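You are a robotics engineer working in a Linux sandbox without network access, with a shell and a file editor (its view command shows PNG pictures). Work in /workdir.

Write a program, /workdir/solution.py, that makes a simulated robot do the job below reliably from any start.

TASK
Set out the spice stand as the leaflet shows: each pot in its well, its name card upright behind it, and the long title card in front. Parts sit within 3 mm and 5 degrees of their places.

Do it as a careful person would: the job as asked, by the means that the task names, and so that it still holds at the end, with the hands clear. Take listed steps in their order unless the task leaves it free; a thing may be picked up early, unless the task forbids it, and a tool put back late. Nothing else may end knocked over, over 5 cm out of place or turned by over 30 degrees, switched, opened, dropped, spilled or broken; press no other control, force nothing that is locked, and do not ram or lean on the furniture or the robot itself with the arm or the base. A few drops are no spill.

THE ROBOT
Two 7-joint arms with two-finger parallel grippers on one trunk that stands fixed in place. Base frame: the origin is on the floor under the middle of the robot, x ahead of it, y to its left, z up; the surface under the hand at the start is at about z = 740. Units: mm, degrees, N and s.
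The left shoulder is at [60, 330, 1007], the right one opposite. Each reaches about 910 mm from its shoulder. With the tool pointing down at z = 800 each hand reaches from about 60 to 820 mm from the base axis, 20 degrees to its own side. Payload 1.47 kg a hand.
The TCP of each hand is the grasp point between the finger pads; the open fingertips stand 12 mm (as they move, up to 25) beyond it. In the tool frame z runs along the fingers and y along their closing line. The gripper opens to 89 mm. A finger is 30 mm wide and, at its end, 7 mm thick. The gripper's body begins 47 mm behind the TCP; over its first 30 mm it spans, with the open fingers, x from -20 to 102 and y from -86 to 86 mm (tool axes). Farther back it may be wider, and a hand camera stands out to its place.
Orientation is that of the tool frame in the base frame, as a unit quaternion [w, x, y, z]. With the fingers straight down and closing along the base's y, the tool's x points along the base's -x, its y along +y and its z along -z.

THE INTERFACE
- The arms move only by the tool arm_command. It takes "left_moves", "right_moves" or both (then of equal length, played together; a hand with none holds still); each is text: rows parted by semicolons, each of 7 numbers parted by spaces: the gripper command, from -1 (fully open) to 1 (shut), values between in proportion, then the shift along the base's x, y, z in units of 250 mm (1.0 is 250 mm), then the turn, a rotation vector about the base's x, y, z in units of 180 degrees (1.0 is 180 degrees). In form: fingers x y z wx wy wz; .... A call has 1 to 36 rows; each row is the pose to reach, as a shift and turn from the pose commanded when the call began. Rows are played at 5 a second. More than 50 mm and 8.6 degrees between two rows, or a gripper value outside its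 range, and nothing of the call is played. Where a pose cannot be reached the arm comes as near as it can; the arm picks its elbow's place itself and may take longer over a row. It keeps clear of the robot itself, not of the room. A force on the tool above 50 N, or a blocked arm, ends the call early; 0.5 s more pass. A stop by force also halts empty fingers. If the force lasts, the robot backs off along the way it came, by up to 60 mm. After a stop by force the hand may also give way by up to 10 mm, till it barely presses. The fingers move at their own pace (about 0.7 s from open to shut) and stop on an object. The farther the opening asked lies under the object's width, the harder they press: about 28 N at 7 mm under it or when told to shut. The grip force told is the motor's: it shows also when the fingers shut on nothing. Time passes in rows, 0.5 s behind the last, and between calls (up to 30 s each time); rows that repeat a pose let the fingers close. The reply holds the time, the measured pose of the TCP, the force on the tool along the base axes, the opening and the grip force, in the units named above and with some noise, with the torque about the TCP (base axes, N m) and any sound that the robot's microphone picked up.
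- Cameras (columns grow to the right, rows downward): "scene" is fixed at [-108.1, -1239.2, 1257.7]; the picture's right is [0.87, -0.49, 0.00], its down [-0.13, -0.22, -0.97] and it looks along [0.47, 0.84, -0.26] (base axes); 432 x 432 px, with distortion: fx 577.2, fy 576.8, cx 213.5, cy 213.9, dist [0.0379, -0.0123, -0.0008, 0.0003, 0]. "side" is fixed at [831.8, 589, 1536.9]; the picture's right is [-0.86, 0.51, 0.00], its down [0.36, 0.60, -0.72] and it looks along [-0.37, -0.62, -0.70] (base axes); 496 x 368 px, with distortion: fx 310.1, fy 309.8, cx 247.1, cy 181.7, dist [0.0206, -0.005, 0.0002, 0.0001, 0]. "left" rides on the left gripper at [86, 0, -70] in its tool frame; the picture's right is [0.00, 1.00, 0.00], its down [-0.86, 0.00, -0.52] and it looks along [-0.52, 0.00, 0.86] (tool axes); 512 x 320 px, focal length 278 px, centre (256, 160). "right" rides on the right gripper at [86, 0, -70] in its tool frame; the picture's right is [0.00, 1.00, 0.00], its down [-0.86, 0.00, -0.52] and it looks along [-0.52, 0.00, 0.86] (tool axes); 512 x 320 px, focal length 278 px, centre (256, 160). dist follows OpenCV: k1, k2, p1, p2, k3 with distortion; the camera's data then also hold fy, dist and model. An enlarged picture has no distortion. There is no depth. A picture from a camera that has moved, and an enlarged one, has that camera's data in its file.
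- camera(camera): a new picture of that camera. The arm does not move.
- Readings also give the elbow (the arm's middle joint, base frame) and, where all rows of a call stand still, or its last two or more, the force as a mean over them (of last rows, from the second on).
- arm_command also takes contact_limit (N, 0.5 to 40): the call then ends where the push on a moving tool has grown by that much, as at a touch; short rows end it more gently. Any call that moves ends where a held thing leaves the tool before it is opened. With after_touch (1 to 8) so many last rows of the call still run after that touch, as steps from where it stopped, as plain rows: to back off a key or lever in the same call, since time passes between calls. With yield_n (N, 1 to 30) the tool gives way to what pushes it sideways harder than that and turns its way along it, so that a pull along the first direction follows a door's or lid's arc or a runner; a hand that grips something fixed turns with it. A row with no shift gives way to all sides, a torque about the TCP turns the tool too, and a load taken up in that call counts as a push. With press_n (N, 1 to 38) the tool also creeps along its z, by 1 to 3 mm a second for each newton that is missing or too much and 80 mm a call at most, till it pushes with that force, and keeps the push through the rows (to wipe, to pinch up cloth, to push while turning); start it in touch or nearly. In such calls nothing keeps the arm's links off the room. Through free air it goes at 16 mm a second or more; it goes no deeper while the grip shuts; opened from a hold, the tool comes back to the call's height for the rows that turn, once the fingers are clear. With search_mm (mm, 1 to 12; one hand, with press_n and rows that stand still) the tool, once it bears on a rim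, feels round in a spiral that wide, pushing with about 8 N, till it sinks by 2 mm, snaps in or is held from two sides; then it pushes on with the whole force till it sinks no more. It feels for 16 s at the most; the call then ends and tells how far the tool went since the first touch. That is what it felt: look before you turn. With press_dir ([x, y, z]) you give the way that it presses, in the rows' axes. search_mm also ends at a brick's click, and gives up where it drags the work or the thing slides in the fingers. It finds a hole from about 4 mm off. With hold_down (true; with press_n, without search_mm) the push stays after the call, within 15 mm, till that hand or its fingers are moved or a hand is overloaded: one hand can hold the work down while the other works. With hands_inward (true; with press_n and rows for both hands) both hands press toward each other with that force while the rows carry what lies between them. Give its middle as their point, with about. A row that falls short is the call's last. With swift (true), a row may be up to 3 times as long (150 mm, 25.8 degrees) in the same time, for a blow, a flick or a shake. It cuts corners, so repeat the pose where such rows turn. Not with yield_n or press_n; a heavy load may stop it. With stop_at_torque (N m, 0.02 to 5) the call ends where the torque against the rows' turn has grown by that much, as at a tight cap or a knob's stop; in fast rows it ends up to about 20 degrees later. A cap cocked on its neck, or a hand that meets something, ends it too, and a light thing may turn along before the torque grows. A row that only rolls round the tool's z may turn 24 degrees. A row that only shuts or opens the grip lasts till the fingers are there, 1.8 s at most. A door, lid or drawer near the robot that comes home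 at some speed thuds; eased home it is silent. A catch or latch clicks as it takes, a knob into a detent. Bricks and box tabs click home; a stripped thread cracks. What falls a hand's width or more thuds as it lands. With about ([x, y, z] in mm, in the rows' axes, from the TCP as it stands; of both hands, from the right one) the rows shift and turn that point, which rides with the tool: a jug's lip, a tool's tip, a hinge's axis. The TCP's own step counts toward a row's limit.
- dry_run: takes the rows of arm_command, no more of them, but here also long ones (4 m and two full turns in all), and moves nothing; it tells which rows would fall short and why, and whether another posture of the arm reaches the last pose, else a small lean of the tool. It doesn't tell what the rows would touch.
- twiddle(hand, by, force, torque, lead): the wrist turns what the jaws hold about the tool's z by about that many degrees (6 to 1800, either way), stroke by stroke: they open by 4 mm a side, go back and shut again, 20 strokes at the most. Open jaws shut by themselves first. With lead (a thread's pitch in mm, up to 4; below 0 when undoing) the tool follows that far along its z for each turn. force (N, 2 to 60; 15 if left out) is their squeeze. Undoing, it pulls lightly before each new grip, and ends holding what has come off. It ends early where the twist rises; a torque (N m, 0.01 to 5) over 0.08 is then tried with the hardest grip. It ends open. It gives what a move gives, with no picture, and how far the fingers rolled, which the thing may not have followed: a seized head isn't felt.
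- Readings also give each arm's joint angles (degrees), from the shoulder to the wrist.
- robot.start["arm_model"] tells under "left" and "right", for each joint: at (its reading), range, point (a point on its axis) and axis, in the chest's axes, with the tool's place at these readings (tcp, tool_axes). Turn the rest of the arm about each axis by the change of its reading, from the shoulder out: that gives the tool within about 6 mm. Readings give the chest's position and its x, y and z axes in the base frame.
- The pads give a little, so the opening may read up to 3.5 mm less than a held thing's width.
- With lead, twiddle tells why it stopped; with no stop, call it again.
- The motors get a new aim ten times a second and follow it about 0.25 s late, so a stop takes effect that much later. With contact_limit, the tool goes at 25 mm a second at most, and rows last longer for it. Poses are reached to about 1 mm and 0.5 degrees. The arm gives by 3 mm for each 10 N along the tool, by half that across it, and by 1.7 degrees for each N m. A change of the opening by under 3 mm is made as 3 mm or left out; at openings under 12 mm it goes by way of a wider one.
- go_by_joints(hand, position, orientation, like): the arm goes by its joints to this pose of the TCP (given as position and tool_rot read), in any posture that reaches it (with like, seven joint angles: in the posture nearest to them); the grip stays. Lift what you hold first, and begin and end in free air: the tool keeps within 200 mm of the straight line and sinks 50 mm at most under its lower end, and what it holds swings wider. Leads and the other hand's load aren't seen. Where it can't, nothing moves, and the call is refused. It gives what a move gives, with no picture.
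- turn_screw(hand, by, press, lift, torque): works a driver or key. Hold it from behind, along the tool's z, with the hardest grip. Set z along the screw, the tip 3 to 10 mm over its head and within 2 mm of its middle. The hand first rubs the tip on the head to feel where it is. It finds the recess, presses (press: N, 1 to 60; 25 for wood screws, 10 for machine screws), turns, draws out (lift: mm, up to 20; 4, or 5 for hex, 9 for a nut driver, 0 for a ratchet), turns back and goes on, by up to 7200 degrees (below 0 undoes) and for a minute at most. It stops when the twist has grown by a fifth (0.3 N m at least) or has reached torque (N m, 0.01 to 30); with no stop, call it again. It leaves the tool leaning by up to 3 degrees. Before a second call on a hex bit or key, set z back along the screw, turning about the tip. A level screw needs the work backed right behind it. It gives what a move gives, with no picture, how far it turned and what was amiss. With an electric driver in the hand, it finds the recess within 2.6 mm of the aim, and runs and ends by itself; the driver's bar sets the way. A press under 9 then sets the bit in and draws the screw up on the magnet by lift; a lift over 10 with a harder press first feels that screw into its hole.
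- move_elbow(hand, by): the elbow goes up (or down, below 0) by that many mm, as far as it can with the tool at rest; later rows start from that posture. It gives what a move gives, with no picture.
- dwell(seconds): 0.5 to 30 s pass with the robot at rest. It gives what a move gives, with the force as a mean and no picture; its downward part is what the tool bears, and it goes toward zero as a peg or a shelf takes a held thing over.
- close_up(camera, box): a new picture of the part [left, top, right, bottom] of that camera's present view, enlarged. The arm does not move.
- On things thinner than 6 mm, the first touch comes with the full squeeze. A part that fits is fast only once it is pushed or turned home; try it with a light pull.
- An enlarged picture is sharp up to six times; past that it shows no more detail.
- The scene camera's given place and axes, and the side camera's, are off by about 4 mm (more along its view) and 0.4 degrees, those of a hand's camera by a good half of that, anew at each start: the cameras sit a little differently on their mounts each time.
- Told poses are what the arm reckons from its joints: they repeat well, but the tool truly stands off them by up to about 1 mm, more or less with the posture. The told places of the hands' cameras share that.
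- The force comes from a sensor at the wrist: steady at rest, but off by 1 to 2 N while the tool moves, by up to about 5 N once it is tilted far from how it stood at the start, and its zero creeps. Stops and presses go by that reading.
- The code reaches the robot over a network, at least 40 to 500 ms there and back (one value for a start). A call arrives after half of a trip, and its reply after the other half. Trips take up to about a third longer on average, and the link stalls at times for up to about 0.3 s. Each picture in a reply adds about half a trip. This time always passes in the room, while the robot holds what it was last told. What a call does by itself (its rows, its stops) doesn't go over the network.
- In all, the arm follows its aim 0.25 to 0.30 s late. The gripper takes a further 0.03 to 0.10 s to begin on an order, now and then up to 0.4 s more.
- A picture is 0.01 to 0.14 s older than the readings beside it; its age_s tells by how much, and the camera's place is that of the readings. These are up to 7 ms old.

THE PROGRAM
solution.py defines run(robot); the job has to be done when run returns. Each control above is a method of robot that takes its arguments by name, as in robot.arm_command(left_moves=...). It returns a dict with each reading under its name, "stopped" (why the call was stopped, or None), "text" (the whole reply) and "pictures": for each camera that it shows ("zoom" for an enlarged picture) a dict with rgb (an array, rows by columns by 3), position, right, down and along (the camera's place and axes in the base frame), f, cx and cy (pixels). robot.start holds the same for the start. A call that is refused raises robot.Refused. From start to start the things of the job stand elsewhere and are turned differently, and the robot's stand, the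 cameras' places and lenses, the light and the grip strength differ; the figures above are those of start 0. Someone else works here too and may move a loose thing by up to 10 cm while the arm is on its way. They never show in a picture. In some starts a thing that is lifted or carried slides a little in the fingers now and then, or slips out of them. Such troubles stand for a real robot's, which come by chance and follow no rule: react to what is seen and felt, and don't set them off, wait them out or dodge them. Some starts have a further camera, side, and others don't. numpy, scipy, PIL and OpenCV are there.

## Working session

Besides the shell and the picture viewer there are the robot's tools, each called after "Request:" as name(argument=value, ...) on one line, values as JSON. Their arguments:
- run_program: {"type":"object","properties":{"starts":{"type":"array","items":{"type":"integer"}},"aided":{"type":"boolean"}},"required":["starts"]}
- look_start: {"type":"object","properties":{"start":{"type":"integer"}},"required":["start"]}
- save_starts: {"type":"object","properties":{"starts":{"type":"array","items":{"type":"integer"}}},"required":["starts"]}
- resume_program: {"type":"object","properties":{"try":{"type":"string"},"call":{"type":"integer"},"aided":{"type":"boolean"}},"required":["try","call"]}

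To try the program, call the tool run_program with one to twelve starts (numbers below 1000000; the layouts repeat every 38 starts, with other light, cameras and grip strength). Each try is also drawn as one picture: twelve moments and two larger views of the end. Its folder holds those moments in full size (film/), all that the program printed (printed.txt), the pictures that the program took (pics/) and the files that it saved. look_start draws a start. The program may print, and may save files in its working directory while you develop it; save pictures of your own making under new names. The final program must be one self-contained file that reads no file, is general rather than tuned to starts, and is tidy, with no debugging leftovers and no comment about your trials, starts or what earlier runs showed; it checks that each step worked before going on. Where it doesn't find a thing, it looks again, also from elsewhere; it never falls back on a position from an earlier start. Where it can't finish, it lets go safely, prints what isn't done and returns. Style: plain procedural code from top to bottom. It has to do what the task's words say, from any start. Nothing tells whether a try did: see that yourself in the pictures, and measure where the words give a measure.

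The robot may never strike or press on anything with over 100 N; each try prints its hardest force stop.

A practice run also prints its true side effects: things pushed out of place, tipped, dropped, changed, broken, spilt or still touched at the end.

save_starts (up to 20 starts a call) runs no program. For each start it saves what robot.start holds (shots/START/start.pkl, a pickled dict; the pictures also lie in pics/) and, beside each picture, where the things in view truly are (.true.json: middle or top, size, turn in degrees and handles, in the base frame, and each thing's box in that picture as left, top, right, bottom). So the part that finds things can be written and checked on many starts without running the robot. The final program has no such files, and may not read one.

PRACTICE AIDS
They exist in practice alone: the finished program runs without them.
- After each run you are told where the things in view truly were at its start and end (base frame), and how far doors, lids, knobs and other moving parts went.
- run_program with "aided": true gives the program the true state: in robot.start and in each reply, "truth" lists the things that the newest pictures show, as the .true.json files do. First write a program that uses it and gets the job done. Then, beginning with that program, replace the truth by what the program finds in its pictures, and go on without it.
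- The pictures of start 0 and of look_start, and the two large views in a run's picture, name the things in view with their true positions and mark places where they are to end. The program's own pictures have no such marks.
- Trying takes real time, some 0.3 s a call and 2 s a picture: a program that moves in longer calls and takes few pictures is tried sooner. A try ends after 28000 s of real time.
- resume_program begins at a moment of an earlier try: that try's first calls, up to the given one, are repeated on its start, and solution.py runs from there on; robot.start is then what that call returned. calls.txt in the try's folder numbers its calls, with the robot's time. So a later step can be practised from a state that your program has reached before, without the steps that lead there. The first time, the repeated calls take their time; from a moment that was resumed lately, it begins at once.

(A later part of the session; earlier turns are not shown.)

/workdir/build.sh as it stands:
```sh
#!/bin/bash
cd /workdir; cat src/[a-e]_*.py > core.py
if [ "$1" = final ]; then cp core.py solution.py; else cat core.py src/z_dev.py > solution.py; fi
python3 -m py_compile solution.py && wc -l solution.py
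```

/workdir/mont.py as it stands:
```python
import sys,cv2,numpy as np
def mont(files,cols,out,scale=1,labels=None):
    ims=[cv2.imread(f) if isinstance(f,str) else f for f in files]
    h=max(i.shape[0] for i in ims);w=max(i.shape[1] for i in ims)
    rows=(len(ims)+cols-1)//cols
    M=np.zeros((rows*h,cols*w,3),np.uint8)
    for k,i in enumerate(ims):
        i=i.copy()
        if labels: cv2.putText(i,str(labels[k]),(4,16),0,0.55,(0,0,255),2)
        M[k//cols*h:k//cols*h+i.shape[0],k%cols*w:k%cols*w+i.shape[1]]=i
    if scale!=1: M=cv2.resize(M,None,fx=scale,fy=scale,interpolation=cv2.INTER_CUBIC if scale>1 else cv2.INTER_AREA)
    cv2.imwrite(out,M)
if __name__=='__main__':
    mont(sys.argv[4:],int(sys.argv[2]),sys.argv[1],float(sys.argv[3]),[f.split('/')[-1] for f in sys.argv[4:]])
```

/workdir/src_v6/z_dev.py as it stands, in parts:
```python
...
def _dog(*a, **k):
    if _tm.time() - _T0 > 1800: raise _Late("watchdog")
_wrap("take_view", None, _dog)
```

Request:
run_program(starts=[424,425,426,427,428,429,430,431,432,433,434,435])

```text
start 424: the program ran to its end; ended at 564 s after 303 calls; force stops 0; side effects: none; picture: runs/066_start424/film.png
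truly, at the start (base frame, mm): spice stand middle [652.0, 60.0, 768.0], turned -84.0 degrees; paprika pot middle [676.0, 275.0, 771.0], turned -151.0 degrees; paprika name card middle [772.0, -286.0, 785.0], turned -90.0 degrees; turmeric pot middle [604.0, 343.0, 771.0], turned -84.0 degrees; turmeric name card middle [772.0, -142.0, 785.0], turned -90.0 degrees; oregano pot middle [782.0, 278.0, 771.0], turned -164.0 degrees; oregano name card middle [692.0, -142.0, 785.0], turned -90.0 degrees; salt pot middle [684.0, 351.0, 771.0], turned -84.0 degrees; salt name card middle [692.0, -286.0, 785.0], turned -90.0 degrees; pepper pot middle [612.0, 262.0, 771.0], turned -84.0 degrees; pepper name card middle [772.0, -214.0, 785.0], turned -90.0 degrees; sumac pot middle [751.0, 352.0, 771.0], turned 161.0 degrees; sumac name card middle [692.0, -214.0, 785.0], turned -90.0 degrees; long title card middle [612.0, -214.0, 771.0], turned -90.0 degrees; grey pot board middle [688.0, 311.0, 746.0], turned -84.0 degrees; blue lead middle [606.0, -610.0, 743.0]
truly, at the end (base frame, mm): spice stand middle [616.0, 58.0, 768.0], turned -84.0 degrees; paprika pot middle [565.0, 126.0, 776.0], turned -165.0 degrees; paprika name card middle [605.0, 130.0, 790.0], turned -83.0 degrees; turmeric pot middle [573.0, 53.0, 776.0], turned -118.0 degrees; turmeric name card middle [613.0, 57.0, 790.0], turned -84.0 degrees; oregano pot middle [580.0, -20.0, 776.0], turned -170.0 degrees; oregano name card middle [620.0, -15.0, 790.0], turned -85.0 degrees; salt pot middle [650.0, 135.0, 802.0], turned -88.0 degrees; salt name card middle [689.0, 139.0, 816.0], turned -84.0 degrees; pepper pot middle [657.0, 62.0, 802.0], turned -99.0 degrees; pepper name card middle [696.0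, 66.0, 816.0], turned -84.0 degrees; sumac pot middle [665.0, -11.0, 802.0], turned 126.0 degrees; sumac name card middle [704.0, -7.0, 816.0], turned -84.0 degrees; long title card middle [530.0, 49.0, 765.0], turned -84.0 degrees; red lead middle [606.0, -460.0, 743.0]; blue lead middle [606.0, -610.0, 743.0]
The spice stand is set out.

start 425: the program ran to its end; ended at 585 s after 286 calls; force stops 0; side effects: none; picture: runs/066_start425/film.png
truly, at the start (base frame, mm): spice stand middle [692.0, -36.0, 768.0], turned -86.0 degrees; paprika pot middle [656.0, 188.0, 771.0], turned -94.0 degrees; paprika name card middle [764.0, -395.0, 785.0], turned -91.0 degrees; turmeric pot middle [581.0, 275.0, 771.0], turned -94.0 degrees; turmeric name card middle [767.0, -251.0, 785.0], turned -91.0 degrees; oregano pot middle [735.0, 183.0, 771.0], turned -94.0 degrees; oregano name card middle [687.0, -249.0, 785.0], turned -91.0 degrees; salt pot middle [661.0, 270.0, 771.0], turned -94.0 degrees; salt name card middle [684.0, -393.0, 785.0], turned -91.0 degrees; pepper pot middle [576.0, 193.0, 771.0], turned -94.0 degrees; pepper name card middle [766.0, -323.0, 785.0], turned -91.0 degrees; sumac pot middle [752.0, 284.0, 771.0], turned 95.0 degrees; sumac name card middle [686.0, -321.0, 785.0], turned -91.0 degrees; long title card middle [606.0, -319.0, 771.0], turned -91.0 degrees; red lead middle [606.0, -560.0, 743.0]
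truly, at the end (base frame, mm): spice stand middle [656.0, -35.0, 768.0], turned -85.0 degrees; paprika pot middle [606.0, 34.0, 776.0], turned -105.0 degrees; paprika name card middle [646.0, 38.0, 790.0], turned -84.0 degrees; turmeric pot middle [613.0, -39.0, 776.0], turned -118.0 degrees; turmeric name card middle [653.0, -35.0, 790.0], turned -85.0 degrees; oregano pot middle [619.0, -112.0, 776.0], turned -129.0 degrees; oregano name card middle [659.0, -107.0, 790.0], turned -86.0 degrees; salt pot middle [691.0, 42.0, 802.0], turned -106.0 degrees; salt name card middle [730.0, 45.0, 816.0], turned -85.0 degrees; pepper pot middle [697.0, -30.0, 802.0], turned -108.0 degrees; pepper name card middle [737.0, -27.0, 816.0], turned -85.0 degrees; sumac pot middle [704.0, -104.0, 802.0], turned 28.0 degrees; sumac name card middle [743.0, -100.0, 816.0], turned -85.0 degrees; long title card middle [569.0, -43.0, 765.0], turned -85.0 degrees; red lead middle [606.0, -560.0, 743.0]; red plug middle [715.0, -523.0, 747.0], turned -90.0 degrees
The spice stand is set out.

start 426: the program ran to its end; ended at 537 s after 283 calls; force stops 0; side effects: none; picture: runs/066_start426/film.png
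truly, at the start (base frame, mm): spice stand middle [641.0, 73.0, 768.0], turned -92.0 degrees; paprika pot middle [665.0, 284.0, 771.0], turned -104.0 degrees; paprika name card middle [773.0, -265.0, 785.0], turned -85.0 degrees; turmeric pot middle [608.0, 384.0, 771.0], turned -104.0 degrees; turmeric name card middle [759.0, -122.0, 785.0], turned -85.0 degrees; oregano pot middle [738.0, 253.0, 771.0], turned 123.0 degrees; oregano name card middle [680.0, -129.0, 785.0], turned -85.0 degrees; salt pot middle [683.0, 344.0, 771.0], turned 74.0 degrees; salt name card middle [693.0, -272.0, 785.0], turned -85.0 degrees; pepper pot middle [588.0, 304.0, 771.0], turned -104.0 degrees; pepper name card middle [766.0, -193.0, 785.0], turned -85.0 degrees; sumac pot middle [758.0, 328.0, 771.0], turned -108.0 degrees; sumac name card middle [686.0, -201.0, 785.0], turned -85.0 degrees; long title card middle [607.0, -208.0, 771.0], turned -85.0 degrees; blue lead middle [606.0, -610.0, 743.0]; red lead middle [606.0, -460.0, 743.0]
truly, at the end (base frame, mm): spice stand middle [606.0, 70.0, 768.0], turned -93.0 degrees; paprika pot middle [567.0, 146.0, 776.0], turned -118.0 degrees; paprika name card middle [606.0, 144.0, 790.0], turned -94.0 degrees; turmeric pot middle [563.0, 72.0, 776.0], turned -137.0 degrees; turmeric name card middle [602.0, 71.0, 790.0], turned -94.0 degrees; oregano pot middle [559.0, -1.0, 776.0], turned 120.0 degrees; oregano name card middle [598.0, -4.0, 790.0], turned -93.0 degrees; salt pot middle [653.0, 142.0, 802.0], turned 51.0 degrees; salt name card middle [691.0, 140.0, 816.0], turned -93.0 degrees; pepper pot middle [648.0, 67.0, 802.0], turned -127.0 degrees; pepper name card middle [687.0, 66.0, 816.0], turned -93.0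 degrees; sumac pot middle [643.0, -6.0, 802.0], turned -141.0 degrees; sumac name card middle [683.0, -8.0, 816.0], turned -94.0 degrees; long title card middle [519.0, 75.0, 765.0], turned -94.0 degrees; red lead middle [606.0, -460.0, 743.0]; blue lead middle [606.0, -610.0, 743.0]
The spice stand is set out.

start 427: the program ran to its end; ended at 454 s after 186 calls; force stops 0; side effects: none; picture: runs/066_start427/film.png
truly, at the start (base frame, mm): spice stand middle [619.0, -91.0, 768.0], turned -87.0 degrees; paprika pot middle [639.0, 100.0, 771.0], turned -86.0 degrees; paprika name card middle [684.0, -441.0, 785.0], turned -92.0 degrees; turmeric pot middle [553.0, 176.0, 771.0], turned -86.0 degrees; turmeric name card middle [688.0, -297.0, 785.0], turned -92.0 degrees; oregano pot middle [699.0, 125.0, 771.0], turned -73.0 degrees; oregano name card middle [608.0, -294.0, 785.0], turned -92.0 degrees; salt pot middle [633.0, 182.0, 771.0], turned -86.0 degrees; salt name card middle [604.0, -438.0, 785.0], turned -92.0 degrees; pepper pot middle [559.0, 95.0, 771.0], turned -86.0 degrees; pepper name card middle [686.0, -369.0, 785.0], turned -92.0 degrees; sumac pot middle [712.0, 188.0, 771.0], turned -86.0 degrees; sumac name card middle [606.0, -366.0, 785.0], turned -92.0 degrees; long title card middle [526.0, -364.0, 771.0], turned -92.0 degrees; grey card board middle [606.0, -366.0, 752.0], turned -92.0 degrees; red lead middle [556.0, -610.0, 743.0]
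truly, at the end (base frame, mm): spice stand middle [584.0, -89.0, 768.0], turned -86.0 degrees; paprika pot middle [639.0, 100.0, 771.0], turned -86.0 degrees; paprika name card middle [684.0, -441.0, 785.0], turned -92.0 degrees; turmeric pot middle [553.0, 176.0, 771.0], turned -86.0 degrees; turmeric name card middle [688.0, -297.0, 785.0], turned -92.0 degrees; oregano pot middle [699.0, 125.0, 771.0], turned -73.0 degrees; oregano name card middle [608.0, -294.0, 785.0], turned -92.0 degrees; salt pot middle [621.0, -13.0, 802.0], turned -102.0 degrees; salt name card middle [362.0, -641.0, 741.0], turned 100.0 degrees; pepper pot middle [624.0, -87.0, 802.0], turned -121.0 degrees; pepper name card middle [686.0, -369.0, 785.0], turned -92.0 degrees; sumac pot middle [631.0, -160.0, 802.0], turned -151.0 degrees; sumac name card middle [606.0, -366.0, 785.0], turned -92.0 degrees; long title card middle [526.0, -364.0, 771.0], turned -92.0 degrees; grey card board middle [606.0, -366.0, 752.0], turned -92.0 degrees; red lead middle [556.0, -610.0, 743.0]
Trouble: the pots were not all found.
Trouble: the pots were not all found.
Trouble: the salt card could not be seated as it lay in the fingers.
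Trouble: the salt card could not be seated as it lay in the fingers.
Trouble: the salt card could not be seated as it lay in the fingers.
Trouble: the salt card could not be seated as it lay in the fingers.
Trouble: the salt card could not be seated as it lay in the fingers.
Not finished: the trouble does not go away.
Not in place: salt card, pepper card, sumac card, paprika pot, turmeric pot, oregano pot, paprika card, turmeric card, oregano card, title card

start 428: the program ran to its end; ended at 527 s after 292 calls; force stops 0; side effects: none; picture: runs/066_start428/film.png
truly, at the start (base frame, mm): spice stand middle [674.0, -38.0, 768.0], turned -95.0 degrees; paprika pot middle [664.0, 173.0, 771.0], turned -95.0 degrees; paprika name card middle [766.0, -366.0, 785.0], turned -93.0 degrees; turmeric pot middle [591.0, 262.0, 771.0], turned -95.0 degrees; turmeric name card middle [773.0, -222.0, 785.0], turned -93.0 degrees; oregano pot middle [743.0, 166.0, 771.0], turned -95.0 degrees; oregano name card middle [693.0, -218.0, 785.0], turned -93.0 degrees; salt pot middle [671.0, 255.0, 771.0], turned -95.0 degrees; salt name card middle [686.0, -362.0, 785.0], turned -93.0 degrees; pepper pot middle [584.0, 180.0, 771.0], turned -95.0 degrees; pepper name card middle [770.0, -294.0, 785.0], turned -93.0 degrees; sumac pot middle [751.0, 248.0, 771.0], turned -95.0 degrees; sumac name card middle [690.0, -290.0, 785.0], turned -93.0 degrees; long title card middle [610.0, -286.0, 771.0], turned -93.0 degrees; red lead middle [606.0, -560.0, 743.0]; blue lead middle [606.0, -710.0, 743.0]
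truly, at the end (base frame, mm): spice stand middle [638.0, -36.0, 768.0], turned -95.0 degrees; paprika pot middle [601.0, 42.0, 776.0], turned -100.0 degrees; paprika name card middle [640.0, 38.0, 790.0], turned -95.0 degrees; turmeric pot middle [595.0, -32.0, 776.0], turned -119.0 degrees; turmeric name card middle [633.0, -36.0, 790.0], turned -95.0 degrees; oregano pot middle [588.0, -106.0, 776.0], turned -110.0 degrees; oregano name card middle [627.0, -109.0, 790.0], turned -95.0 degrees; salt pot middle [686.0, 34.0, 802.0], turned -110.0 degrees; salt name card middle [725.0, 31.0, 816.0], turned -95.0 degrees; pepper pot middle [679.0, -40.0, 802.0], turned -140.0 degrees; pepper name card middle [718.0, -42.0, 816.0], turned -95.0 degrees; sumac pot middle [673.0, -113.0, 802.0], turned -160.0 degrees; sumac name card middle [712.0, -117.0, 816.0], turned -95.0 degrees; long title card middle [551.0, -28.0, 765.0], turned -95.0 degrees; red lead middle [606.0, -560.0, 743.0]; red plug middle [715.0, -523.0, 747.0], turned -90.0 degrees
The spice stand is set out.

start 429: the program ran to its end; ended at 533 s after 275 calls; force stops 0; side effects: none; picture: runs/066_start429/film.png
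truly, at the start (base frame, mm): spice stand middle [596.0, -98.0, 768.0], turned -93.0 degrees; paprika pot middle [613.0, 124.0, 771.0], turned -91.0 degrees; paprika name card middle [681.0, -424.0, 785.0], turned -93.0 degrees; turmeric pot middle [539.0, 192.0, 771.0], turned -90.0 degrees; turmeric name card middle [688.0, -280.0, 785.0], turned -93.0 degrees; oregano pot middle [699.0, 109.0, 771.0], turned -90.0 degrees; oregano name card middle [608.0, -277.0, 785.0], turned -93.0 degrees; salt pot middle [619.0, 192.0, 771.0], turned -90.0 degrees; salt name card middle [601.0, -420.0, 785.0], turned -93.0 degrees; pepper pot middle [539.0, 110.0, 771.0], turned -90.0 degrees; pepper name card middle [684.0, -352.0, 785.0], turned -93.0 degrees; sumac pot middle [710.0, 191.0, 771.0], turned -120.0 degrees; sumac name card middle [605.0, -349.0, 785.0], turned -93.0 degrees; long title card middle [525.0, -345.0, 771.0], turned -93.0 degrees; grey card board middle [605.0, -349.0, 752.0], turned -93.0 degrees; grey pot board middle [619.0, 151.0, 746.0], turned -90.0 degrees
truly, at the end (base frame, mm): spice stand middle [582.0, -94.0, 768.0], turned -93.0 degrees; paprika pot middle [543.0, -17.0, 776.0], turned -104.0 degrees; paprika name card middle [582.0, -20.0, 790.0], turned -94.0 degrees; turmeric pot middle [539.0, -91.0, 776.0], turned -113.0 degrees; turmeric name card middle [577.0, -93.0, 790.0], turned -93.0 degrees; oregano pot middle [534.0, -164.0, 776.0], turned -114.0 degrees; oregano name card middle [573.0, -168.0, 790.0], turned -93.0 degrees; salt pot middle [628.0, -22.0, 802.0], turned -103.0 degrees; salt name card middle [667.0, -25.0, 816.0], turned -93.0 degrees; pepper pot middle [624.0, -96.0, 802.0], turned -134.0 degrees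; pepper name card middle [662.0, -98.0, 816.0], turned -93.0 degrees; sumac pot middle [619.0, -170.0, 802.0], turned 176.0 degrees; sumac name card middle [658.0, -172.0, 816.0], turned -94.0 degrees; long title card middle [495.0, -88.0, 765.0], turned -94.0 degrees; grey card board middle [605.0, -349.0, 752.0], turned -93.0 degrees; red lead middle [556.0, -610.0, 743.0]
The spice stand is set out.

start 430: the program ran to its end; ended at 575 s after 264 calls; force stops 0; side effects: none; picture: runs/066_start430/film.png
truly, at the start (base frame, mm): spice stand middle [655.0, -37.0, 768.0], turned -85.0 degrees; paprika pot middle [665.0, 163.0, 771.0], turned -81.0 degrees; paprika name card middle [730.0, -388.0, 785.0], turned -101.0 degrees; turmeric pot middle [573.0, 231.0, 771.0], turned -81.0 degrees; turmeric name card middle [756.0, -246.0, 785.0], turned -101.0 degrees; oregano pot middle [744.0, 175.0, 771.0], turned -81.0 degrees; oregano name card middle [678.0, -232.0, 785.0], turned -101.0 degrees; salt pot middle [652.0, 244.0, 771.0], turned -81.0 degrees; salt name card middle [651.0, -373.0, 785.0], turned -101.0 degrees; pepper pot middle [586.0, 150.0, 771.0], turned -81.0 degrees; pepper name card middle [743.0, -317.0, 785.0], turned -101.0 degrees; sumac pot middle [744.0, 265.0, 771.0], turned -31.0 degrees; sumac name card middle [665.0, -302.0, 785.0], turned -101.0 degrees; long title card middle [586.0, -288.0, 771.0], turned -101.0 degrees; grey pot board middle [658.0, 203.0, 746.0], turned -81.0 degrees; red lead middle [606.0, -560.0, 743.0]
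truly, at the end (base frame, mm): spice stand middle [618.0, -37.0, 768.0], turned -83.0 degrees; paprika pot middle [568.0, 31.0, 776.0], turned -97.0 degrees; paprika name card middle [684.0, -329.0, 762.0], turned -88.0 degrees; turmeric pot middle [576.0, -42.0, 776.0], turned -104.0 degrees; turmeric name card middle [756.0, -246.0, 785.0], turned -101.0 degrees; oregano pot middle [584.0, -115.0, 776.0], turned -105.0 degrees; oregano name card middle [678.0, -232.0, 785.0], turned -101.0 degrees; salt pot middle [652.0, 40.0, 802.0], turned -94.0 degrees; salt name card middle [690.0, 45.0, 816.0], turned -83.0 degrees; pepper pot middle [659.0, -33.0, 802.0], turned -115.0 degrees; pepper name card middle [699.0, -28.0, 816.0], turned -83.0 degrees; sumac pot middle [668.0, -106.0, 802.0], turned -94.0 degrees; sumac name card middle [707.0, -102.0, 816.0], turned -83.0 degrees; long title card middle [586.0, -288.0, 771.0], turned -101.0 degrees; red lead middle [606.0, -560.0, 743.0]; red plug middle [715.0, -523.0, 747.0], turned -90.0 degrees
Trouble: the paprika card slipped out of the fingers.
Trouble: there is no room to slide the paprika card.
Trouble: there is no room to slide the paprika card.
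Trouble: there is no room to slide the paprika card.
Trouble: there is no room to slide the paprika card.
Not finished: the trouble does not go away.
Not in place: paprika card, turmeric card, oregano card, title card

start 431: the program ran to its end; ended at 1916 s after 499 calls; force stops 0; side effects: none; picture: runs/066_start431/film.png
truly, at the start (base frame, mm): spice stand middle [616.0, 22.0, 768.0], turned -90.0 degrees; paprika pot middle [627.0, 224.0, 771.0], turned -85.0 degrees; paprika name card middle [714.0, -300.0, 785.0], turned -86.0 degrees; turmeric pot middle [541.0, 299.0, 771.0], turned -85.0 degrees; turmeric name card middle [703.0, -156.0, 785.0], turned -86.0 degrees; oregano pot middle [707.0, 230.0, 771.0], turned -85.0 degrees; oregano name card middle [624.0, -162.0, 785.0], turned -86.0 degrees; salt pot middle [620.0, 305.0, 771.0], turned -85.0 degrees; salt name card middle [634.0, -305.0, 785.0], turned -86.0 degrees; pepper pot middle [547.0, 217.0, 771.0], turned -85.0 degrees; pepper name card middle [709.0, -228.0, 785.0], turned -86.0 degrees; sumac pot middle [700.0, 312.0, 771.0], turned -85.0 degrees; sumac name card middle [629.0, -233.0, 785.0], turned -86.0 degrees; long title card middle [549.0, -239.0, 771.0], turned -86.0 degrees; blue lead middle [556.0, -660.0, 743.0]; yellow lead middle [556.0, -810.0, 743.0]
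truly, at the end (base frame, mm): spice stand middle [616.0, 22.0, 768.0], turned -90.0 degrees; paprika pot middle [627.0, 224.0, 771.0], turned -85.0 degrees; paprika name card middle [713.0, -300.0, 785.0], turned -86.0 degrees; turmeric pot middle [541.0, 299.0, 771.0], turned -85.0 degrees; turmeric name card middle [703.0, -156.0, 785.0], turned -86.0 degrees; oregano pot middle [707.0, 230.0, 771.0], turned -85.0 degrees; oregano name card middle [624.0, -162.0, 785.0], turned -86.0 degrees; salt pot middle [658.0, 96.0, 802.0], turned -105.0 degrees; salt name card middle [650.0, -195.0, 785.0], turned -87.0 degrees; pepper pot middle [657.0, 22.0, 802.0], turned -96.0 degrees; pepper name card middle [708.0, -228.0, 785.0], turned -86.0 degrees; sumac pot middle [657.0, -52.0, 802.0], turned -126.0 degrees; sumac name card middle [629.0, -233.0, 785.0], turned -86.0 degrees; long title card middle [549.0, -239.0, 771.0], turned -86.0 degrees; red lead middle [556.0, -510.0, 743.0]; red plug middle [665.0, -473.0, 747.0], turned -90.0 degrees
Trouble: the salt card slipped out of the fingers.
Trouble: the salt card was not found.
Trouble: the salt card was not found.
Trouble: the salt card was not found.
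Trouble: the salt card was not found.
Not finished: the trouble does not go away.
Not in place: salt card, pepper card, sumac card, paprika pot, turmeric pot, oregano pot, paprika card, turmeric card, oregano card, title card

start 432: the program ran to its end; ended at 802 s after 363 calls; force stops 0; side effects: none; picture: runs/066_start432/film.png
truly, at the start (base frame, mm): spice stand middle [653.0, -77.0, 768.0], turned -94.0 degrees; paprika pot middle [685.0, 127.0, 771.0], turned -93.0 degrees; paprika name card middle [746.0, -407.0, 785.0], turned -87.0 degrees; turmeric pot middle [610.0, 214.0, 771.0], turned -93.0 degrees; turmeric name card middle [739.0, -264.0, 785.0], turned -87.0 degrees; oregano pot middle [765.0, 123.0, 771.0], turned -93.0 degrees; oregano name card middle [659.0, -268.0, 785.0], turned -87.0 degrees; salt pot middle [690.0, 209.0, 771.0], turned -93.0 degrees; salt name card middle [666.0, -411.0, 785.0], turned -87.0 degrees; pepper pot middle [605.0, 132.0, 771.0], turned -93.0 degrees; pepper name card middle [742.0, -336.0, 785.0], turned -87.0 degrees; sumac pot middle [755.0, 195.0, 771.0], turned -107.0 degrees; sumac name card middle [662.0, -339.0, 785.0], turned -87.0 degrees; long title card middle [583.0, -343.0, 771.0], turned -87.0 degrees; grey card board middle [662.0, -339.0, 752.0], turned -87.0 degrees; grey pot board middle [687.0, 168.0, 746.0], turned -93.0 degrees
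truly, at the end (base frame, mm): spice stand middle [616.0, -78.0, 768.0], turned -95.0 degrees; paprika pot middle [578.0, -1.0, 776.0], turned -106.0 degrees; paprika name card middle [618.0, -5.0, 790.0], turned -93.0 degrees; turmeric pot middle [573.0, -75.0, 776.0], turned -128.0 degrees; turmeric name card middle [613.0, -78.0, 790.0], turned -95.0 degrees; oregano pot middle [567.0, -147.0, 776.0], turned -110.0 degrees; oregano name card middle [606.0, -150.0, 790.0], turned -95.0 degrees; salt pot middle [663.0, -8.0, 802.0], turned -96.0 degrees; salt name card middle [702.0, -12.0, 816.0], turned -95.0 degrees; pepper pot middle [657.0, -81.0, 802.0], turned -118.0 degrees; pepper name card middle [697.0, -84.0, 816.0], turned -94.0 degrees; sumac pot middle [652.0, -154.0, 802.0], turned -163.0 degrees; sumac name card middle [691.0, -157.0, 816.0], turned -95.0 degrees; long title card middle [530.0, -71.0, 765.0], turned -95.0 degrees; red lead middle [606.0, -610.0, 743.0]; grey card board middle [663.0, -339.0, 752.0], turned -87.0 degrees
Trouble: the paprika card slipped out of the fingers.
The spice stand is set out.

start 433: the program ran to its end; ended at 486 s after 279 calls; force stops 0; side effects: none; picture: runs/066_start433/film.png
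truly, at the start (base frame, mm): spice stand middle [646.0, -35.0, 768.0], turned -95.0 degrees; paprika pot middle [692.0, 182.0, 771.0], turned 1.0 degrees; paprika name card middle [760.0, -352.0, 785.0], turned -88.0 degrees; turmeric pot middle [600.0, 250.0, 771.0], turned -90.0 degrees; turmeric name card middle [756.0, -208.0, 785.0], turned -88.0 degrees; oregano pot middle [760.0, 168.0, 771.0], turned -90.0 degrees; oregano name card middle [676.0, -210.0, 785.0], turned -88.0 degrees; salt pot middle [680.0, 250.0, 771.0], turned -90.0 degrees; salt name card middle [680.0, -354.0, 785.0], turned -88.0 degrees; pepper pot middle [600.0, 168.0, 771.0], turned -90.0 degrees; pepper name card middle [758.0, -280.0, 785.0], turned -88.0 degrees; sumac pot middle [760.0, 250.0, 771.0], turned -90.0 degrees; sumac name card middle [678.0, -282.0, 785.0], turned -88.0 degrees; long title card middle [598.0, -284.0, 771.0], turned -88.0 degrees; red lead middle [606.0, -560.0, 743.0]; blue lead middle [606.0, -710.0, 743.0]
truly, at the end (base frame, mm): spice stand middle [610.0, -33.0, 768.0], turned -95.0 degrees; paprika pot middle [573.0, 43.0, 776.0], turned -4.0 degrees; paprika name card middle [612.0, 40.0, 790.0], turned -95.0 degrees; turmeric pot middle [567.0, -30.0, 776.0], turned -116.0 degrees; turmeric name card middle [606.0, -33.0, 790.0], turned -95.0 degrees; oregano pot middle [560.0, -104.0, 776.0], turned -95.0 degrees; oregano name card middle [599.0, -107.0, 790.0], turned -95.0 degrees; salt pot middle [658.0, 37.0, 802.0], turned -106.0 degrees; salt name card middle [697.0, 34.0, 816.0], turned -95.0 degrees; pepper pot middle [651.0, -37.0, 802.0], turned -115.0 degrees; pepper name card middle [691.0, -41.0, 816.0], turned -95.0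 degrees; sumac pot middle [645.0, -110.0, 802.0], turned -147.0 degrees; sumac name card middle [683.0, -114.0, 816.0], turned -95.0 degrees; long title card middle [523.0, -26.0, 765.0], turned -95.0 degrees; red lead middle [606.0, -560.0, 743.0]; red plug middle [715.0, -523.0, 747.0], turned -90.0 degrees
The spice stand is set out.

start 434: the program ran to its end; ended at 688 s after 316 calls; force stops 0; side effects: none; picture: runs/066_start434/film.png
truly, at the start (base frame, mm): spice stand middle [600.0, 78.0, 768.0], turned -88.0 degrees; paprika pot middle [629.0, 263.0, 771.0], turned -90.0 degrees; paprika name card middle [708.0, -291.0, 785.0], turned -85.0 degrees; turmeric pot middle [549.0, 346.0, 771.0], turned -90.0 degrees; turmeric name card middle [695.0, -147.0, 785.0], turned -85.0 degrees; oregano pot middle [692.0, 283.0, 771.0], turned -87.0 degrees; oregano name card middle [615.0, -155.0, 785.0], turned -85.0 degrees; salt pot middle [629.0, 345.0, 771.0], turned -90.0 degrees; salt name card middle [628.0, -298.0, 785.0], turned -85.0 degrees; pepper pot middle [549.0, 264.0, 771.0], turned -90.0 degrees; pepper name card middle [701.0, -219.0, 785.0], turned -85.0 degrees; sumac pot middle [709.0, 345.0, 771.0], turned -90.0 degrees; sumac name card middle [621.0, -226.0, 785.0], turned -85.0 degrees; long title card middle [542.0, -234.0, 771.0], turned -85.0 degrees; blue lead middle [556.0, -610.0, 743.0]; yellow lead middle [556.0, -760.0, 743.0]
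truly, at the end (base frame, mm): spice stand middle [584.0, 76.0, 768.0], turned -88.0 degrees; paprika pot middle [538.0, 148.0, 776.0], turned -99.0 degrees; paprika name card middle [577.0, 149.0, 790.0], turned -88.0 degrees; turmeric pot middle [541.0, 74.0, 776.0], turned -118.0 degrees; turmeric name card middle [580.0, 76.0, 790.0], turned -88.0 degrees; oregano pot middle [543.0, 0.0, 776.0], turned -105.0 degrees; oregano name card middle [646.0, -95.0, 749.0], turned -102.0 degrees; salt pot middle [624.0, 151.0, 802.0], turned -103.0 degrees; salt name card middle [662.0, 153.0, 816.0], turned -88.0 degrees; pepper pot middle [626.0, 76.0, 802.0], turned -109.0 degrees; pepper name card middle [664.0, 78.0, 816.0], turned -88.0 degrees; sumac pot middle [628.0, 3.0, 802.0], turned -118.0 degrees; sumac name card middle [667.0, 4.0, 816.0], turned -88.0 degrees; long title card middle [541.0, -234.0, 771.0], turned -85.0 degrees; red lead middle [556.0, -460.0, 743.0]; red plug middle [665.0, -498.0, 747.0], turned -90.0 degrees
Trouble: the oregano card slipped out of the fingers.
Trouble: the oregano card slipped out of the fingers.
Trouble: there is no room to slide the oregano card.
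Trouble: there is no room to slide the oregano card.
Trouble: there is no room to slide the oregano card.
Not finished: the trouble does not go away.
Not in place: oregano card, title card

start 435: the program ran to its end; ended at 688 s after 300 calls; force stops 0; side effects: none; picture: runs/066_start435/film.png
truly, at the start (base frame, mm): spice stand middle [686.0, -15.0, 768.0], turned 4.0 degrees; paprika pot middle [661.0, 172.0, 771.0], turned -101.0 degrees; paprika name card middle [777.0, -367.0, 785.0], turned -87.0 degrees; turmeric pot middle [599.0, 268.0, 771.0], turned -101.0 degrees; turmeric name card middle [768.0, -223.0, 785.0], turned -87.0 degrees; oregano pot middle [740.0, 157.0, 771.0], turned -101.0 degrees; oregano name card middle [688.0, -228.0, 785.0], turned -87.0 degrees; salt pot middle [677.0, 253.0, 771.0], turned -101.0 degrees; salt name card middle [697.0, -372.0, 785.0], turned -87.0 degrees; pepper pot middle [593.0, 200.0, 771.0], turned 7.0 degrees; pepper name card middle [773.0, -295.0, 785.0], turned -87.0 degrees; sumac pot middle [756.0, 237.0, 771.0], turned -101.0 degrees; sumac name card middle [693.0, -300.0, 785.0], turned -87.0 degrees; long title card middle [613.0, -305.0, 771.0], turned -87.0 degrees; grey card board middle [693.0, -300.0, 752.0], turned -87.0 degrees; red lead middle [606.0, -560.0, 743.0]
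truly, at the end (base frame, mm): spice stand middle [647.0, -23.0, 768.0], turned 2.0 degrees; paprika pot middle [574.0, -67.0, 776.0], turned -133.0 degrees; paprika name card middle [573.0, -29.0, 790.0], turned 2.0 degrees; turmeric pot middle [647.0, -65.0, 776.0], turned -132.0 degrees; turmeric name card middle [646.0, -27.0, 790.0], turned 2.0 degrees; oregano pot middle [722.0, -63.0, 776.0], turned -140.0 degrees; oregano name card middle [720.0, -24.0, 790.0], turned 2.0 degrees; salt pot middle [572.0, 16.0, 802.0], turned -128.0 degrees; salt name card middle [570.0, 55.0, 816.0], turned 2.0 degrees; pepper pot middle [645.0, 19.0, 802.0], turned -12.0 degrees; pepper name card middle [644.0, 58.0, 816.0], turned 2.0 degrees; sumac pot middle [719.0, 22.0, 802.0], turned -107.0 degrees; sumac name card middle [718.0, 60.0, 816.0], turned 2.0 degrees; long title card middle [649.0, -110.0, 765.0], turned 2.0 degrees; red lead middle [606.0, -560.0, 743.0]; red plug middle [715.0, -523.0, 747.0], turned -90.0 degrees
The spice stand is set out.
```

```bash
cd /workdir; for s in 427 430 431 434; do echo $s; ls runs/066_start$s/pics/*.png | xargs -n1 basename | tr '\n' ' ' | sed 's/.png//g' | tail -c 420; echo; done; cat dv.py; sed -n 1,3p runs/066_start427/calls.txt | cut -c1-200
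```

```text
427
left 034_left 037_left 040_left 044_left 046_left 049_left 051_left 054_left 058_left 062_left 065_left 068_left 072_left 076_right 078_right 081_right 085_right 089_left 096_left 098_left 101_left 110_left 117_left 119_left 121_left 130_left 137_left 139_left 148_left 155_left 158_right 167_right 168_zoom 174_left 179_right 180_zoom 186_left 190_right 191_zoom 197_left 202_right 203_zoom 208_left 213_right 214_zoom 
430
 081_left 083_left 093_left 100_left 103_right 113_right 114_zoom 123_right 126_right 136_right 137_zoom 146_right 149_right 158_right 159_zoom 168_right 172_left 181_left 188_left 190_left 199_left 205_left 210_left 218_left 225_left 228_right 240_left 244_right 247_zoom 250_zoom 252_zoom 267_zoom 269_zoom 274_left 277_right 279_zoom 282_zoom 286_left 289_right 291_zoom 294_zoom 298_left 301_right 303_zoom 306_zoom 
431
om 434_zoom 436_zoom 439_right 443_zoom 447_zoom 449_zoom 453_right 456_left 459_right 461_zoom 464_zoom 467_zoom 470_right 473_zoom 475_zoom 478_zoom 482_right 485_zoom 488_zoom 491_zoom 495_right 498_zoom 501_zoom 503_zoom 506_zoom 508_zoom 511_zoom 515_zoom 518_zoom 521_zoom 525_right 527_right 529_right 531_right 534_zoom 538_zoom 540_zoom 542_zoom 544_zoom 546_zoom 548_right 552_zoom 555_zoom 557_zoom 562_right 
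434
_right 141_right 142_zoom 151_right 154_right 163_right 164_zoom 173_right 178_left 186_left 193_left 195_left 204_left 210_left 215_left 223_left 230_left 233_right 242_right 243_zoom 252_right 255_right 264_right 265_zoom 273_right 276_right 287_left 290_right 293_zoom 296_zoom 301_right 312_left 316_right 318_zoom 320_zoom 331_left 334_right 337_zoom 339_zoom 345_zoom 349_zoom 353_left 356_right 358_zoom 362_zoom 
import pickle,glob,time,sys
for f in sorted(glob.glob('/workdir/src/[a-e]_*.py')): exec(open(f).read())
from mont import mont
np.set_printoptions(precision=2,suppress=True,linewidth=170)
def lv(run,n):
    d=pickle.load(open('/workdir/runs/%s/v%03d.pkl'%(run,n),'rb')); p=d['picture']; p['rgb']=cv2.imdecode(p['png'],1)[:,:,::-1]
    for D,k in((POSE,'POSE'),(MOUNT,'MOUNT'),(CARRIER,'CARRIER')): D.clear(); D.update(d[k])
    v=make_view(p,d['hand'],d['hands']); v['rgb']=p['rgb']; v['tools']=d['tools']; return v
def draw(v,names=(),sc=2,r=12):
    im=cv2.resize(np.ascontiguousarray(v['rgb'][:,:,::-1]),None,fx=sc,fy=sc,interpolation=cv2.INTER_CUBIC)
    for n in names:
        n,T=(n,POSE[n]) if isinstance(n,str) else n
        e=EDGES[n][in_sight(v,n,T,EDGES[n][:,:3])]
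        for x,y in pixels(v,camera_pose(v),placed(T,e[:,:3])): cv2.circle(im,(int((x*sc-0.5)*16),int((y*sc-0.5)*16)),r,(0,255,0) if n in('stand','rack') else (255,0,255),-1,cv2.LINE_AA,4)
    return im
if __name__=='__main__':
    run=sys.argv[1]; sc=float(sys.argv[2]); ims=[]; ns=[int(a) for a in sys.argv[3:] if a.isdigit()]
    for n in ns:
        v=lv(run,n); ims.append(draw(v,[] if 'raw' in sys.argv else list(POSE),sc))
    mont(ims,max(1,int(1600/512/sc)),'/workdir/v/a.png',1,ns)
1 6.1 s go_by_joints
2 8.9 s go_by_joints
3 12.7 s arm_command
```

```bash
cd /workdir && python3 - <<'EOF'
import cv2, glob, numpy as np
fs = sorted(glob.glob('runs/066_start427/pics/*.png'))
z = [f for f in fs if 'zoom' in f]
print(z)
ims = [cv2.resize(cv2.imread(f), (640, 400)) for f in (fs[8], fs[9], z[0], z[-1])]
print(fs[8], fs[9])
cv2.imwrite('v/a.png', np.vstack([np.hstack(ims[:2]), np.hstack(ims[2:])]))
EOF
```

```text
['runs/066_start427/pics/168_zoom.png', 'runs/066_start427/pics/180_zoom.png', 'runs/066_start427/pics/191_zoom.png', 'runs/066_start427/pics/203_zoom.png', 'runs/066_start427/pics/214_zoom.png']
runs/066_start427/pics/019_left.png runs/066_start427/pics/021_left.png
```

View /workdir/v/a.png

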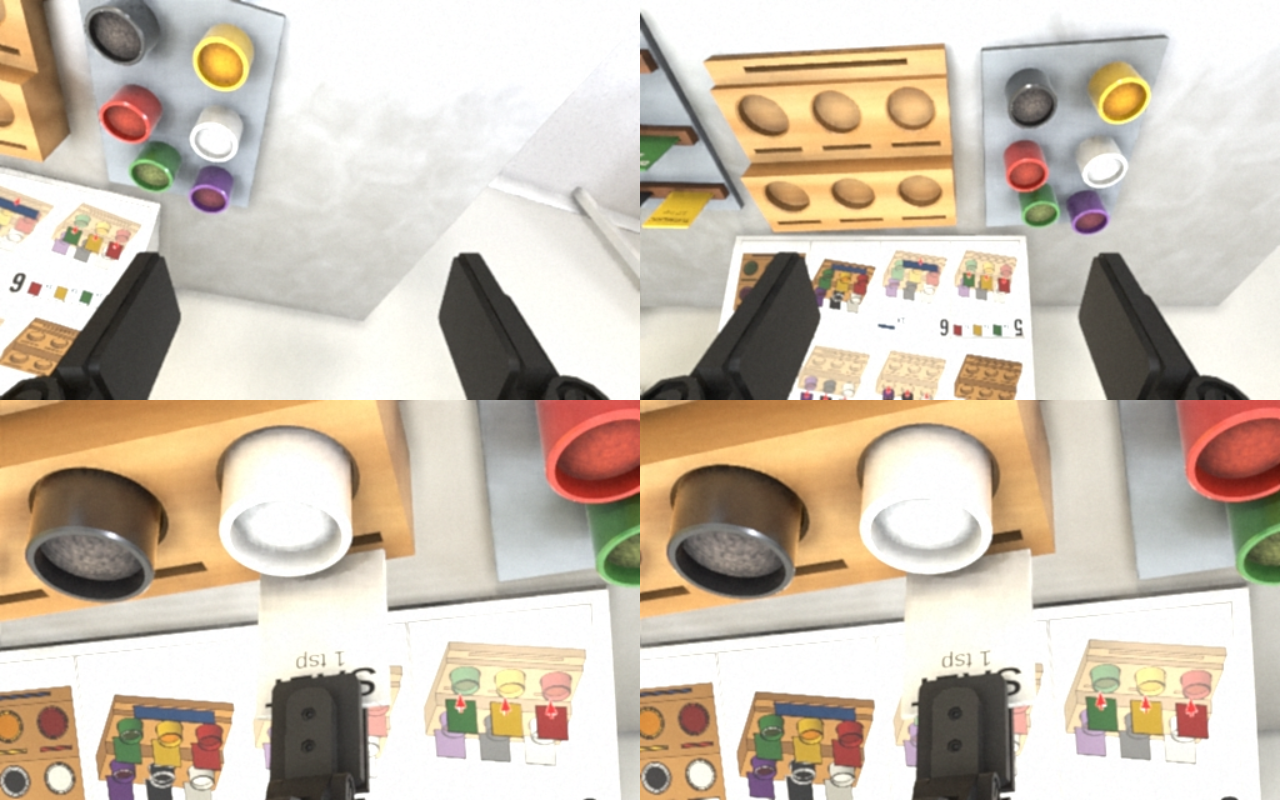

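```bash
cd /workdir && ./build.sh && sed -i 's/_T0 > 1800/_T0 > 620/' solution.py
```

```text
1910 solution.py
```

Request:
run_program(starts=[427,430,431,434], aided=true)

```text
start 427: the program ran to its end; ended at 674 s after 327 calls; force stops 0; side effects: none; picture: runs/067_start427/film.png
truly, at the start (base frame, mm): spice stand middle [619.0, -91.0, 768.0], turned -87.0 degrees; paprika pot middle [639.0, 100.0, 771.0], turned -86.0 degrees; paprika name card middle [684.0, -441.0, 785.0], turned -92.0 degrees; turmeric pot middle [553.0, 176.0, 771.0], turned -86.0 degrees; turmeric name card middle [688.0, -297.0, 785.0], turned -92.0 degrees; oregano pot middle [699.0, 125.0, 771.0], turned -73.0 degrees; oregano name card middle [608.0, -294.0, 785.0], turned -92.0 degrees; salt pot middle [633.0, 182.0, 771.0], turned -86.0 degrees; salt name card middle [604.0, -438.0, 785.0], turned -92.0 degrees; pepper pot middle [559.0, 95.0, 771.0], turned -86.0 degrees; pepper name card middle [686.0, -369.0, 785.0], turned -92.0 degrees; sumac pot middle [712.0, 188.0, 771.0], turned -86.0 degrees; sumac name card middle [606.0, -366.0, 785.0], turned -92.0 degrees; long title card middle [526.0, -364.0, 771.0], turned -92.0 degrees; grey card board middle [606.0, -366.0, 752.0], turned -92.0 degrees; red lead middle [556.0, -610.0, 743.0]
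truly, at the end (base frame, mm): spice stand middle [583.0, -91.0, 768.0], turned -86.0 degrees; paprika pot middle [534.0, -20.0, 776.0], turned -101.0 degrees; paprika name card middle [574.0, -17.0, 790.0], turned -86.0 degrees; turmeric pot middle [539.0, -94.0, 776.0], turned -111.0 degrees; turmeric name card middle [579.0, -91.0, 790.0], turned -85.0 degrees; oregano pot middle [545.0, -167.0, 776.0], turned -99.0 degrees; oregano name card middle [584.0, -165.0, 790.0], turned -86.0 degrees; salt pot middle [619.0, -14.0, 802.0], turned -101.0 degrees; salt name card middle [658.0, -12.0, 816.0], turned -86.0 degrees; pepper pot middle [624.0, -88.0, 802.0], turned -121.0 degrees; pepper name card middle [663.0, -85.0, 816.0], turned -86.0 degrees; sumac pot middle [630.0, -162.0, 802.0], turned -151.0 degrees; sumac name card middle [669.0, -159.0, 816.0], turned -85.0 degrees; long title card middle [495.0, -98.0, 765.0], turned -86.0 degrees; grey card board middle [606.0, -366.0, 752.0], turned -92.0 degrees; red lead middle [556.0, -610.0, 743.0]
real 358 s [" ['salt pot']"] straighten 0 ['Trouble: the pots were not all found.', 'Trouble: the sumac card slipped out of the fingers.', 'The spice stand is set out.'] VERDICT ok worst 1.5

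start 430: the program ran to its end; ended at 499 s after 286 calls; force stops 0; side effects: none; picture: runs/067_start430/film.png
truly, at the start (base frame, mm): spice stand middle [655.0, -37.0, 768.0], turned -85.0 degrees; paprika pot middle [665.0, 163.0, 771.0], turned -81.0 degrees; paprika name card middle [730.0, -388.0, 785.0], turned -101.0 degrees; turmeric pot middle [573.0, 231.0, 771.0], turned -81.0 degrees; turmeric name card middle [756.0, -246.0, 785.0], turned -101.0 degrees; oregano pot middle [744.0, 175.0, 771.0], turned -81.0 degrees; oregano name card middle [678.0, -232.0, 785.0], turned -101.0 degrees; salt pot middle [652.0, 244.0, 771.0], turned -81.0 degrees; salt name card middle [651.0, -373.0, 785.0], turned -101.0 degrees; pepper pot middle [586.0, 150.0, 771.0], turned -81.0 degrees; pepper name card middle [743.0, -317.0, 785.0], turned -101.0 degrees; sumac pot middle [744.0, 265.0, 771.0], turned -31.0 degrees; sumac name card middle [665.0, -302.0, 785.0], turned -101.0 degrees; long title card middle [586.0, -288.0, 771.0], turned -101.0 degrees; grey pot board middle [658.0, 203.0, 746.0], turned -81.0 degrees; red lead middle [606.0, -560.0, 743.0]
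truly, at the end (base frame, mm): spice stand middle [620.0, -36.0, 768.0], turned -84.0 degrees; paprika pot middle [569.0, 33.0, 776.0], turned -95.0 degrees; paprika name card middle [608.0, 38.0, 790.0], turned -84.0 degrees; turmeric pot middle [579.0, -41.0, 776.0], turned -104.0 degrees; turmeric name card middle [616.0, -35.0, 790.0], turned -84.0 degrees; oregano pot middle [586.0, -114.0, 776.0], turned -105.0 degrees; oregano name card middle [624.0, -109.0, 790.0], turned -84.0 degrees; salt pot middle [654.0, 42.0, 802.0], turned -94.0 degrees; salt name card middle [692.0, 47.0, 816.0], turned -84.0 degrees; pepper pot middle [662.0, -31.0, 802.0], turned -5.0 degrees; pepper name card middle [701.0, -26.0, 816.0], turned -84.0 degrees; sumac pot middle [671.0, -103.0, 802.0], turned -101.0 degrees; sumac name card middle [709.0, -100.0, 816.0], turned -84.0 degrees; long title card middle [534.0, -45.0, 765.0], turned -83.0 degrees; red lead middle [606.0, -560.0, 743.0]; red plug middle [715.0, -523.0, 747.0], turned -90.0 degrees
real 281 s [' []'] straighten 0 ['The spice stand is set out.'] VERDICT ok worst 2.7

start 431: the program ran to its end; ended at 480 s after 276 calls; force stops 0; side effects: none; picture: runs/067_start431/film.png
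truly, at the start (base frame, mm): spice stand middle [616.0, 22.0, 768.0], turned -90.0 degrees; paprika pot middle [627.0, 224.0, 771.0], turned -85.0 degrees; paprika name card middle [714.0, -300.0, 785.0], turned -86.0 degrees; turmeric pot middle [541.0, 299.0, 771.0], turned -85.0 degrees; turmeric name card middle [703.0, -156.0, 785.0], turned -86.0 degrees; oregano pot middle [707.0, 230.0, 771.0], turned -85.0 degrees; oregano name card middle [624.0, -162.0, 785.0], turned -86.0 degrees; salt pot middle [620.0, 305.0, 771.0], turned -85.0 degrees; salt name card middle [634.0, -305.0, 785.0], turned -86.0 degrees; pepper pot middle [547.0, 217.0, 771.0], turned -85.0 degrees; pepper name card middle [709.0, -228.0, 785.0], turned -86.0 degrees; sumac pot middle [700.0, 312.0, 771.0], turned -85.0 degrees; sumac name card middle [629.0, -233.0, 785.0], turned -86.0 degrees; long title card middle [549.0, -239.0, 771.0], turned -86.0 degrees; blue lead middle [556.0, -660.0, 743.0]; yellow lead middle [556.0, -810.0, 743.0]
truly, at the end (base frame, mm): spice stand middle [616.0, 22.0, 768.0], turned -90.0 degrees; paprika pot middle [573.0, 96.0, 776.0], turned -106.0 degrees; paprika name card middle [612.0, 96.0, 790.0], turned -91.0 degrees; turmeric pot middle [573.0, 22.0, 776.0], turned -111.0 degrees; turmeric name card middle [612.0, 22.0, 790.0], turned -91.0 degrees; oregano pot middle [572.0, -51.0, 776.0], turned -116.0 degrees; oregano name card middle [611.0, -52.0, 790.0], turned -91.0 degrees; salt pot middle [658.0, 96.0, 802.0], turned -105.0 degrees; salt name card middle [697.0, 96.0, 816.0], turned -90.0 degrees; pepper pot middle [658.0, 21.0, 802.0], turned -96.0 degrees; pepper name card middle [696.0, 21.0, 816.0], turned -91.0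 degrees; sumac pot middle [657.0, -52.0, 802.0], turned -131.0 degrees; sumac name card middle [696.0, -53.0, 816.0], turned -91.0 degrees; long title card middle [529.0, 23.0, 765.0], turned -90.0 degrees; red lead middle [556.0, -510.0, 743.0]; red plug middle [665.0, -473.0, 747.0], turned -90.0 degrees
real 268 s [' []'] straighten 0 ['The spice stand is set out.'] VERDICT ok worst 1.4

start 434: the program ran to its end; ended at 605 s after 316 calls; force stops 0; side effects: none; picture: runs/067_start434/film.png
truly, at the start (base frame, mm): spice stand middle [600.0, 78.0, 768.0], turned -88.0 degrees; paprika pot middle [629.0, 263.0, 771.0], turned -90.0 degrees; paprika name card middle [708.0, -291.0, 785.0], turned -85.0 degrees; turmeric pot middle [549.0, 346.0, 771.0], turned -90.0 degrees; turmeric name card middle [695.0, -147.0, 785.0], turned -85.0 degrees; oregano pot middle [692.0, 283.0, 771.0], turned -87.0 degrees; oregano name card middle [615.0, -155.0, 785.0], turned -85.0 degrees; salt pot middle [629.0, 345.0, 771.0], turned -90.0 degrees; salt name card middle [628.0, -298.0, 785.0], turned -85.0 degrees; pepper pot middle [549.0, 264.0, 771.0], turned -90.0 degrees; pepper name card middle [701.0, -219.0, 785.0], turned -85.0 degrees; sumac pot middle [709.0, 345.0, 771.0], turned -90.0 degrees; sumac name card middle [621.0, -226.0, 785.0], turned -85.0 degrees; long title card middle [542.0, -234.0, 771.0], turned -85.0 degrees; blue lead middle [556.0, -610.0, 743.0]; yellow lead middle [556.0, -760.0, 743.0]
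truly, at the end (base frame, mm): spice stand middle [584.0, 75.0, 768.0], turned -88.0 degrees; paprika pot middle [539.0, 147.0, 776.0], turned -99.0 degrees; paprika name card middle [578.0, 148.0, 790.0], turned -88.0 degrees; turmeric pot middle [542.0, 73.0, 776.0], turned -118.0 degrees; turmeric name card middle [580.0, 74.0, 790.0], turned -88.0 degrees; oregano pot middle [543.0, -1.0, 776.0], turned -105.0 degrees; oregano name card middle [582.0, 0.0, 790.0], turned -88.0 degrees; salt pot middle [624.0, 150.0, 802.0], turned -103.0 degrees; salt name card middle [663.0, 151.0, 816.0], turned -88.0 degrees; pepper pot middle [626.0, 75.0, 802.0], turned -110.0 degrees; pepper name card middle [665.0, 77.0, 816.0], turned -88.0 degrees; sumac pot middle [628.0, 2.0, 802.0], turned -118.0 degrees; sumac name card middle [667.0, 2.0, 816.0], turned -88.0 degrees; long title card middle [497.0, 72.0, 765.0], turned -88.0 degrees; red lead middle [556.0, -460.0, 743.0]; red plug middle [665.0, -498.0, 747.0], turned -90.0 degrees
real 334 s [' []'] straighten 0 ['Trouble: the turmeric card slipped out of the fingers.', 'The spice stand is set out.'] VERDICT ok worst 1.9
```

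```bash
cd /workdir && python3 - <<'EOF'
import cv2, glob, numpy as np
fs = ['runs/066_start430/pics/250_zoom.png','runs/066_start430/pics/269_zoom.png','runs/066_start434/pics/337_zoom.png','runs/066_start434/pics/358_zoom.png']
z = [f for f in sorted(glob.glob('runs/066_start431/pics/*.png'))]
print([f.split('/')[-1][:-4] for f in z[22:50]])
zz=[f for f in z if 'zoom' in f]
fs += [zz[0], zz[2]]
print(fs[-2:])
ims = [cv2.resize(cv2.imread(f), (560, 350)) for f in fs]
cv2.imwrite('v/a.png', np.vstack([np.hstack(ims[k:k+2]) for k in (0,2,4)]))
EOF
grep -E "POTS|fit v.*salt|HELD salt" runs/067_start427/log.txt | cut -c1-150 | head -20
```

```text
['094_left', '099_right', '112_left', '116_right', '118_zoom', '122_zoom', '126_zoom', '128_right', '131_zoom', '135_zoom', '139_zoom', '141_right', '145_zoom', '149_zoom', '151_zoom', '156_right', '160_zoom', '163_zoom', '166_zoom', '169_zoom', '172_zoom', '175_zoom', '179_zoom', '182_zoom', '186_zoom', '190_right', '192_zoom', '195_zoom']
['runs/066_start431/pics/118_zoom.png', 'runs/066_start431/pics/126_zoom.png']
  46.2 POTS missing ['pepper pot'] {'salt': [558.0, 96.0, 752.0], 'suma': [710.0, 191.0, 752.0], 'papr': [638.0, 103.0, 752.0], 'turm': [552.0, 178.0,
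  87.1 POTS missing [] {'salt': [630.0, 183.0, 752.0], 'pepp': [558.0, 96.0, 752.0], 'suma': [711.0, 191.0, 752.0], 'papr': [638.0, 102.0, 752.0], 'tu
 161.7   fit v21 salt pot d [-0.4  0.3  0.7 -0.   0.8 -0. ] q 0.75
 161.7   fit v21 salt pot [618.2 -12.1 819.5  -0.5   0.8  34.6] q 0.76
 161.7 HELD salt pot [-0.37  0.33  0.68 -0.01  0.79 -0.  ]
 172.4   fit v22 salt pot d [ 0.1  0.7  0.  -0.5 -0.1 -0. ] q 0.89
 237.1   fit v29 salt card [ 603.8 -438.2  752.    -0.    -0.2  -91.6] q 0.92
 253.2 HELD salt card [ 0.05  0.    0.34 -0.   -0.79  0.  ]
 267.5   fit v32 salt card [658.2 -11.  783.1  -0.1  -0.1 -85.6] q 0.94
 658.8   fit v70 salt pot d [ 0.7 -0.7 -0.2 -0.2  0.1  0. ] q 0.73
 658.8   fit v70 salt card [657.2  -9.2 783.6  -1.3   1.2 -85.5] q 0.63
 661.9   fit v71 salt pot d [ 0.  -0.4  0.1 -0.  -0.   0. ] q 0.82
 669.7   fit v72 salt pot d [-0.1  0.3 -0.1 -0.2  0.2 -0. ] q 0.97
```

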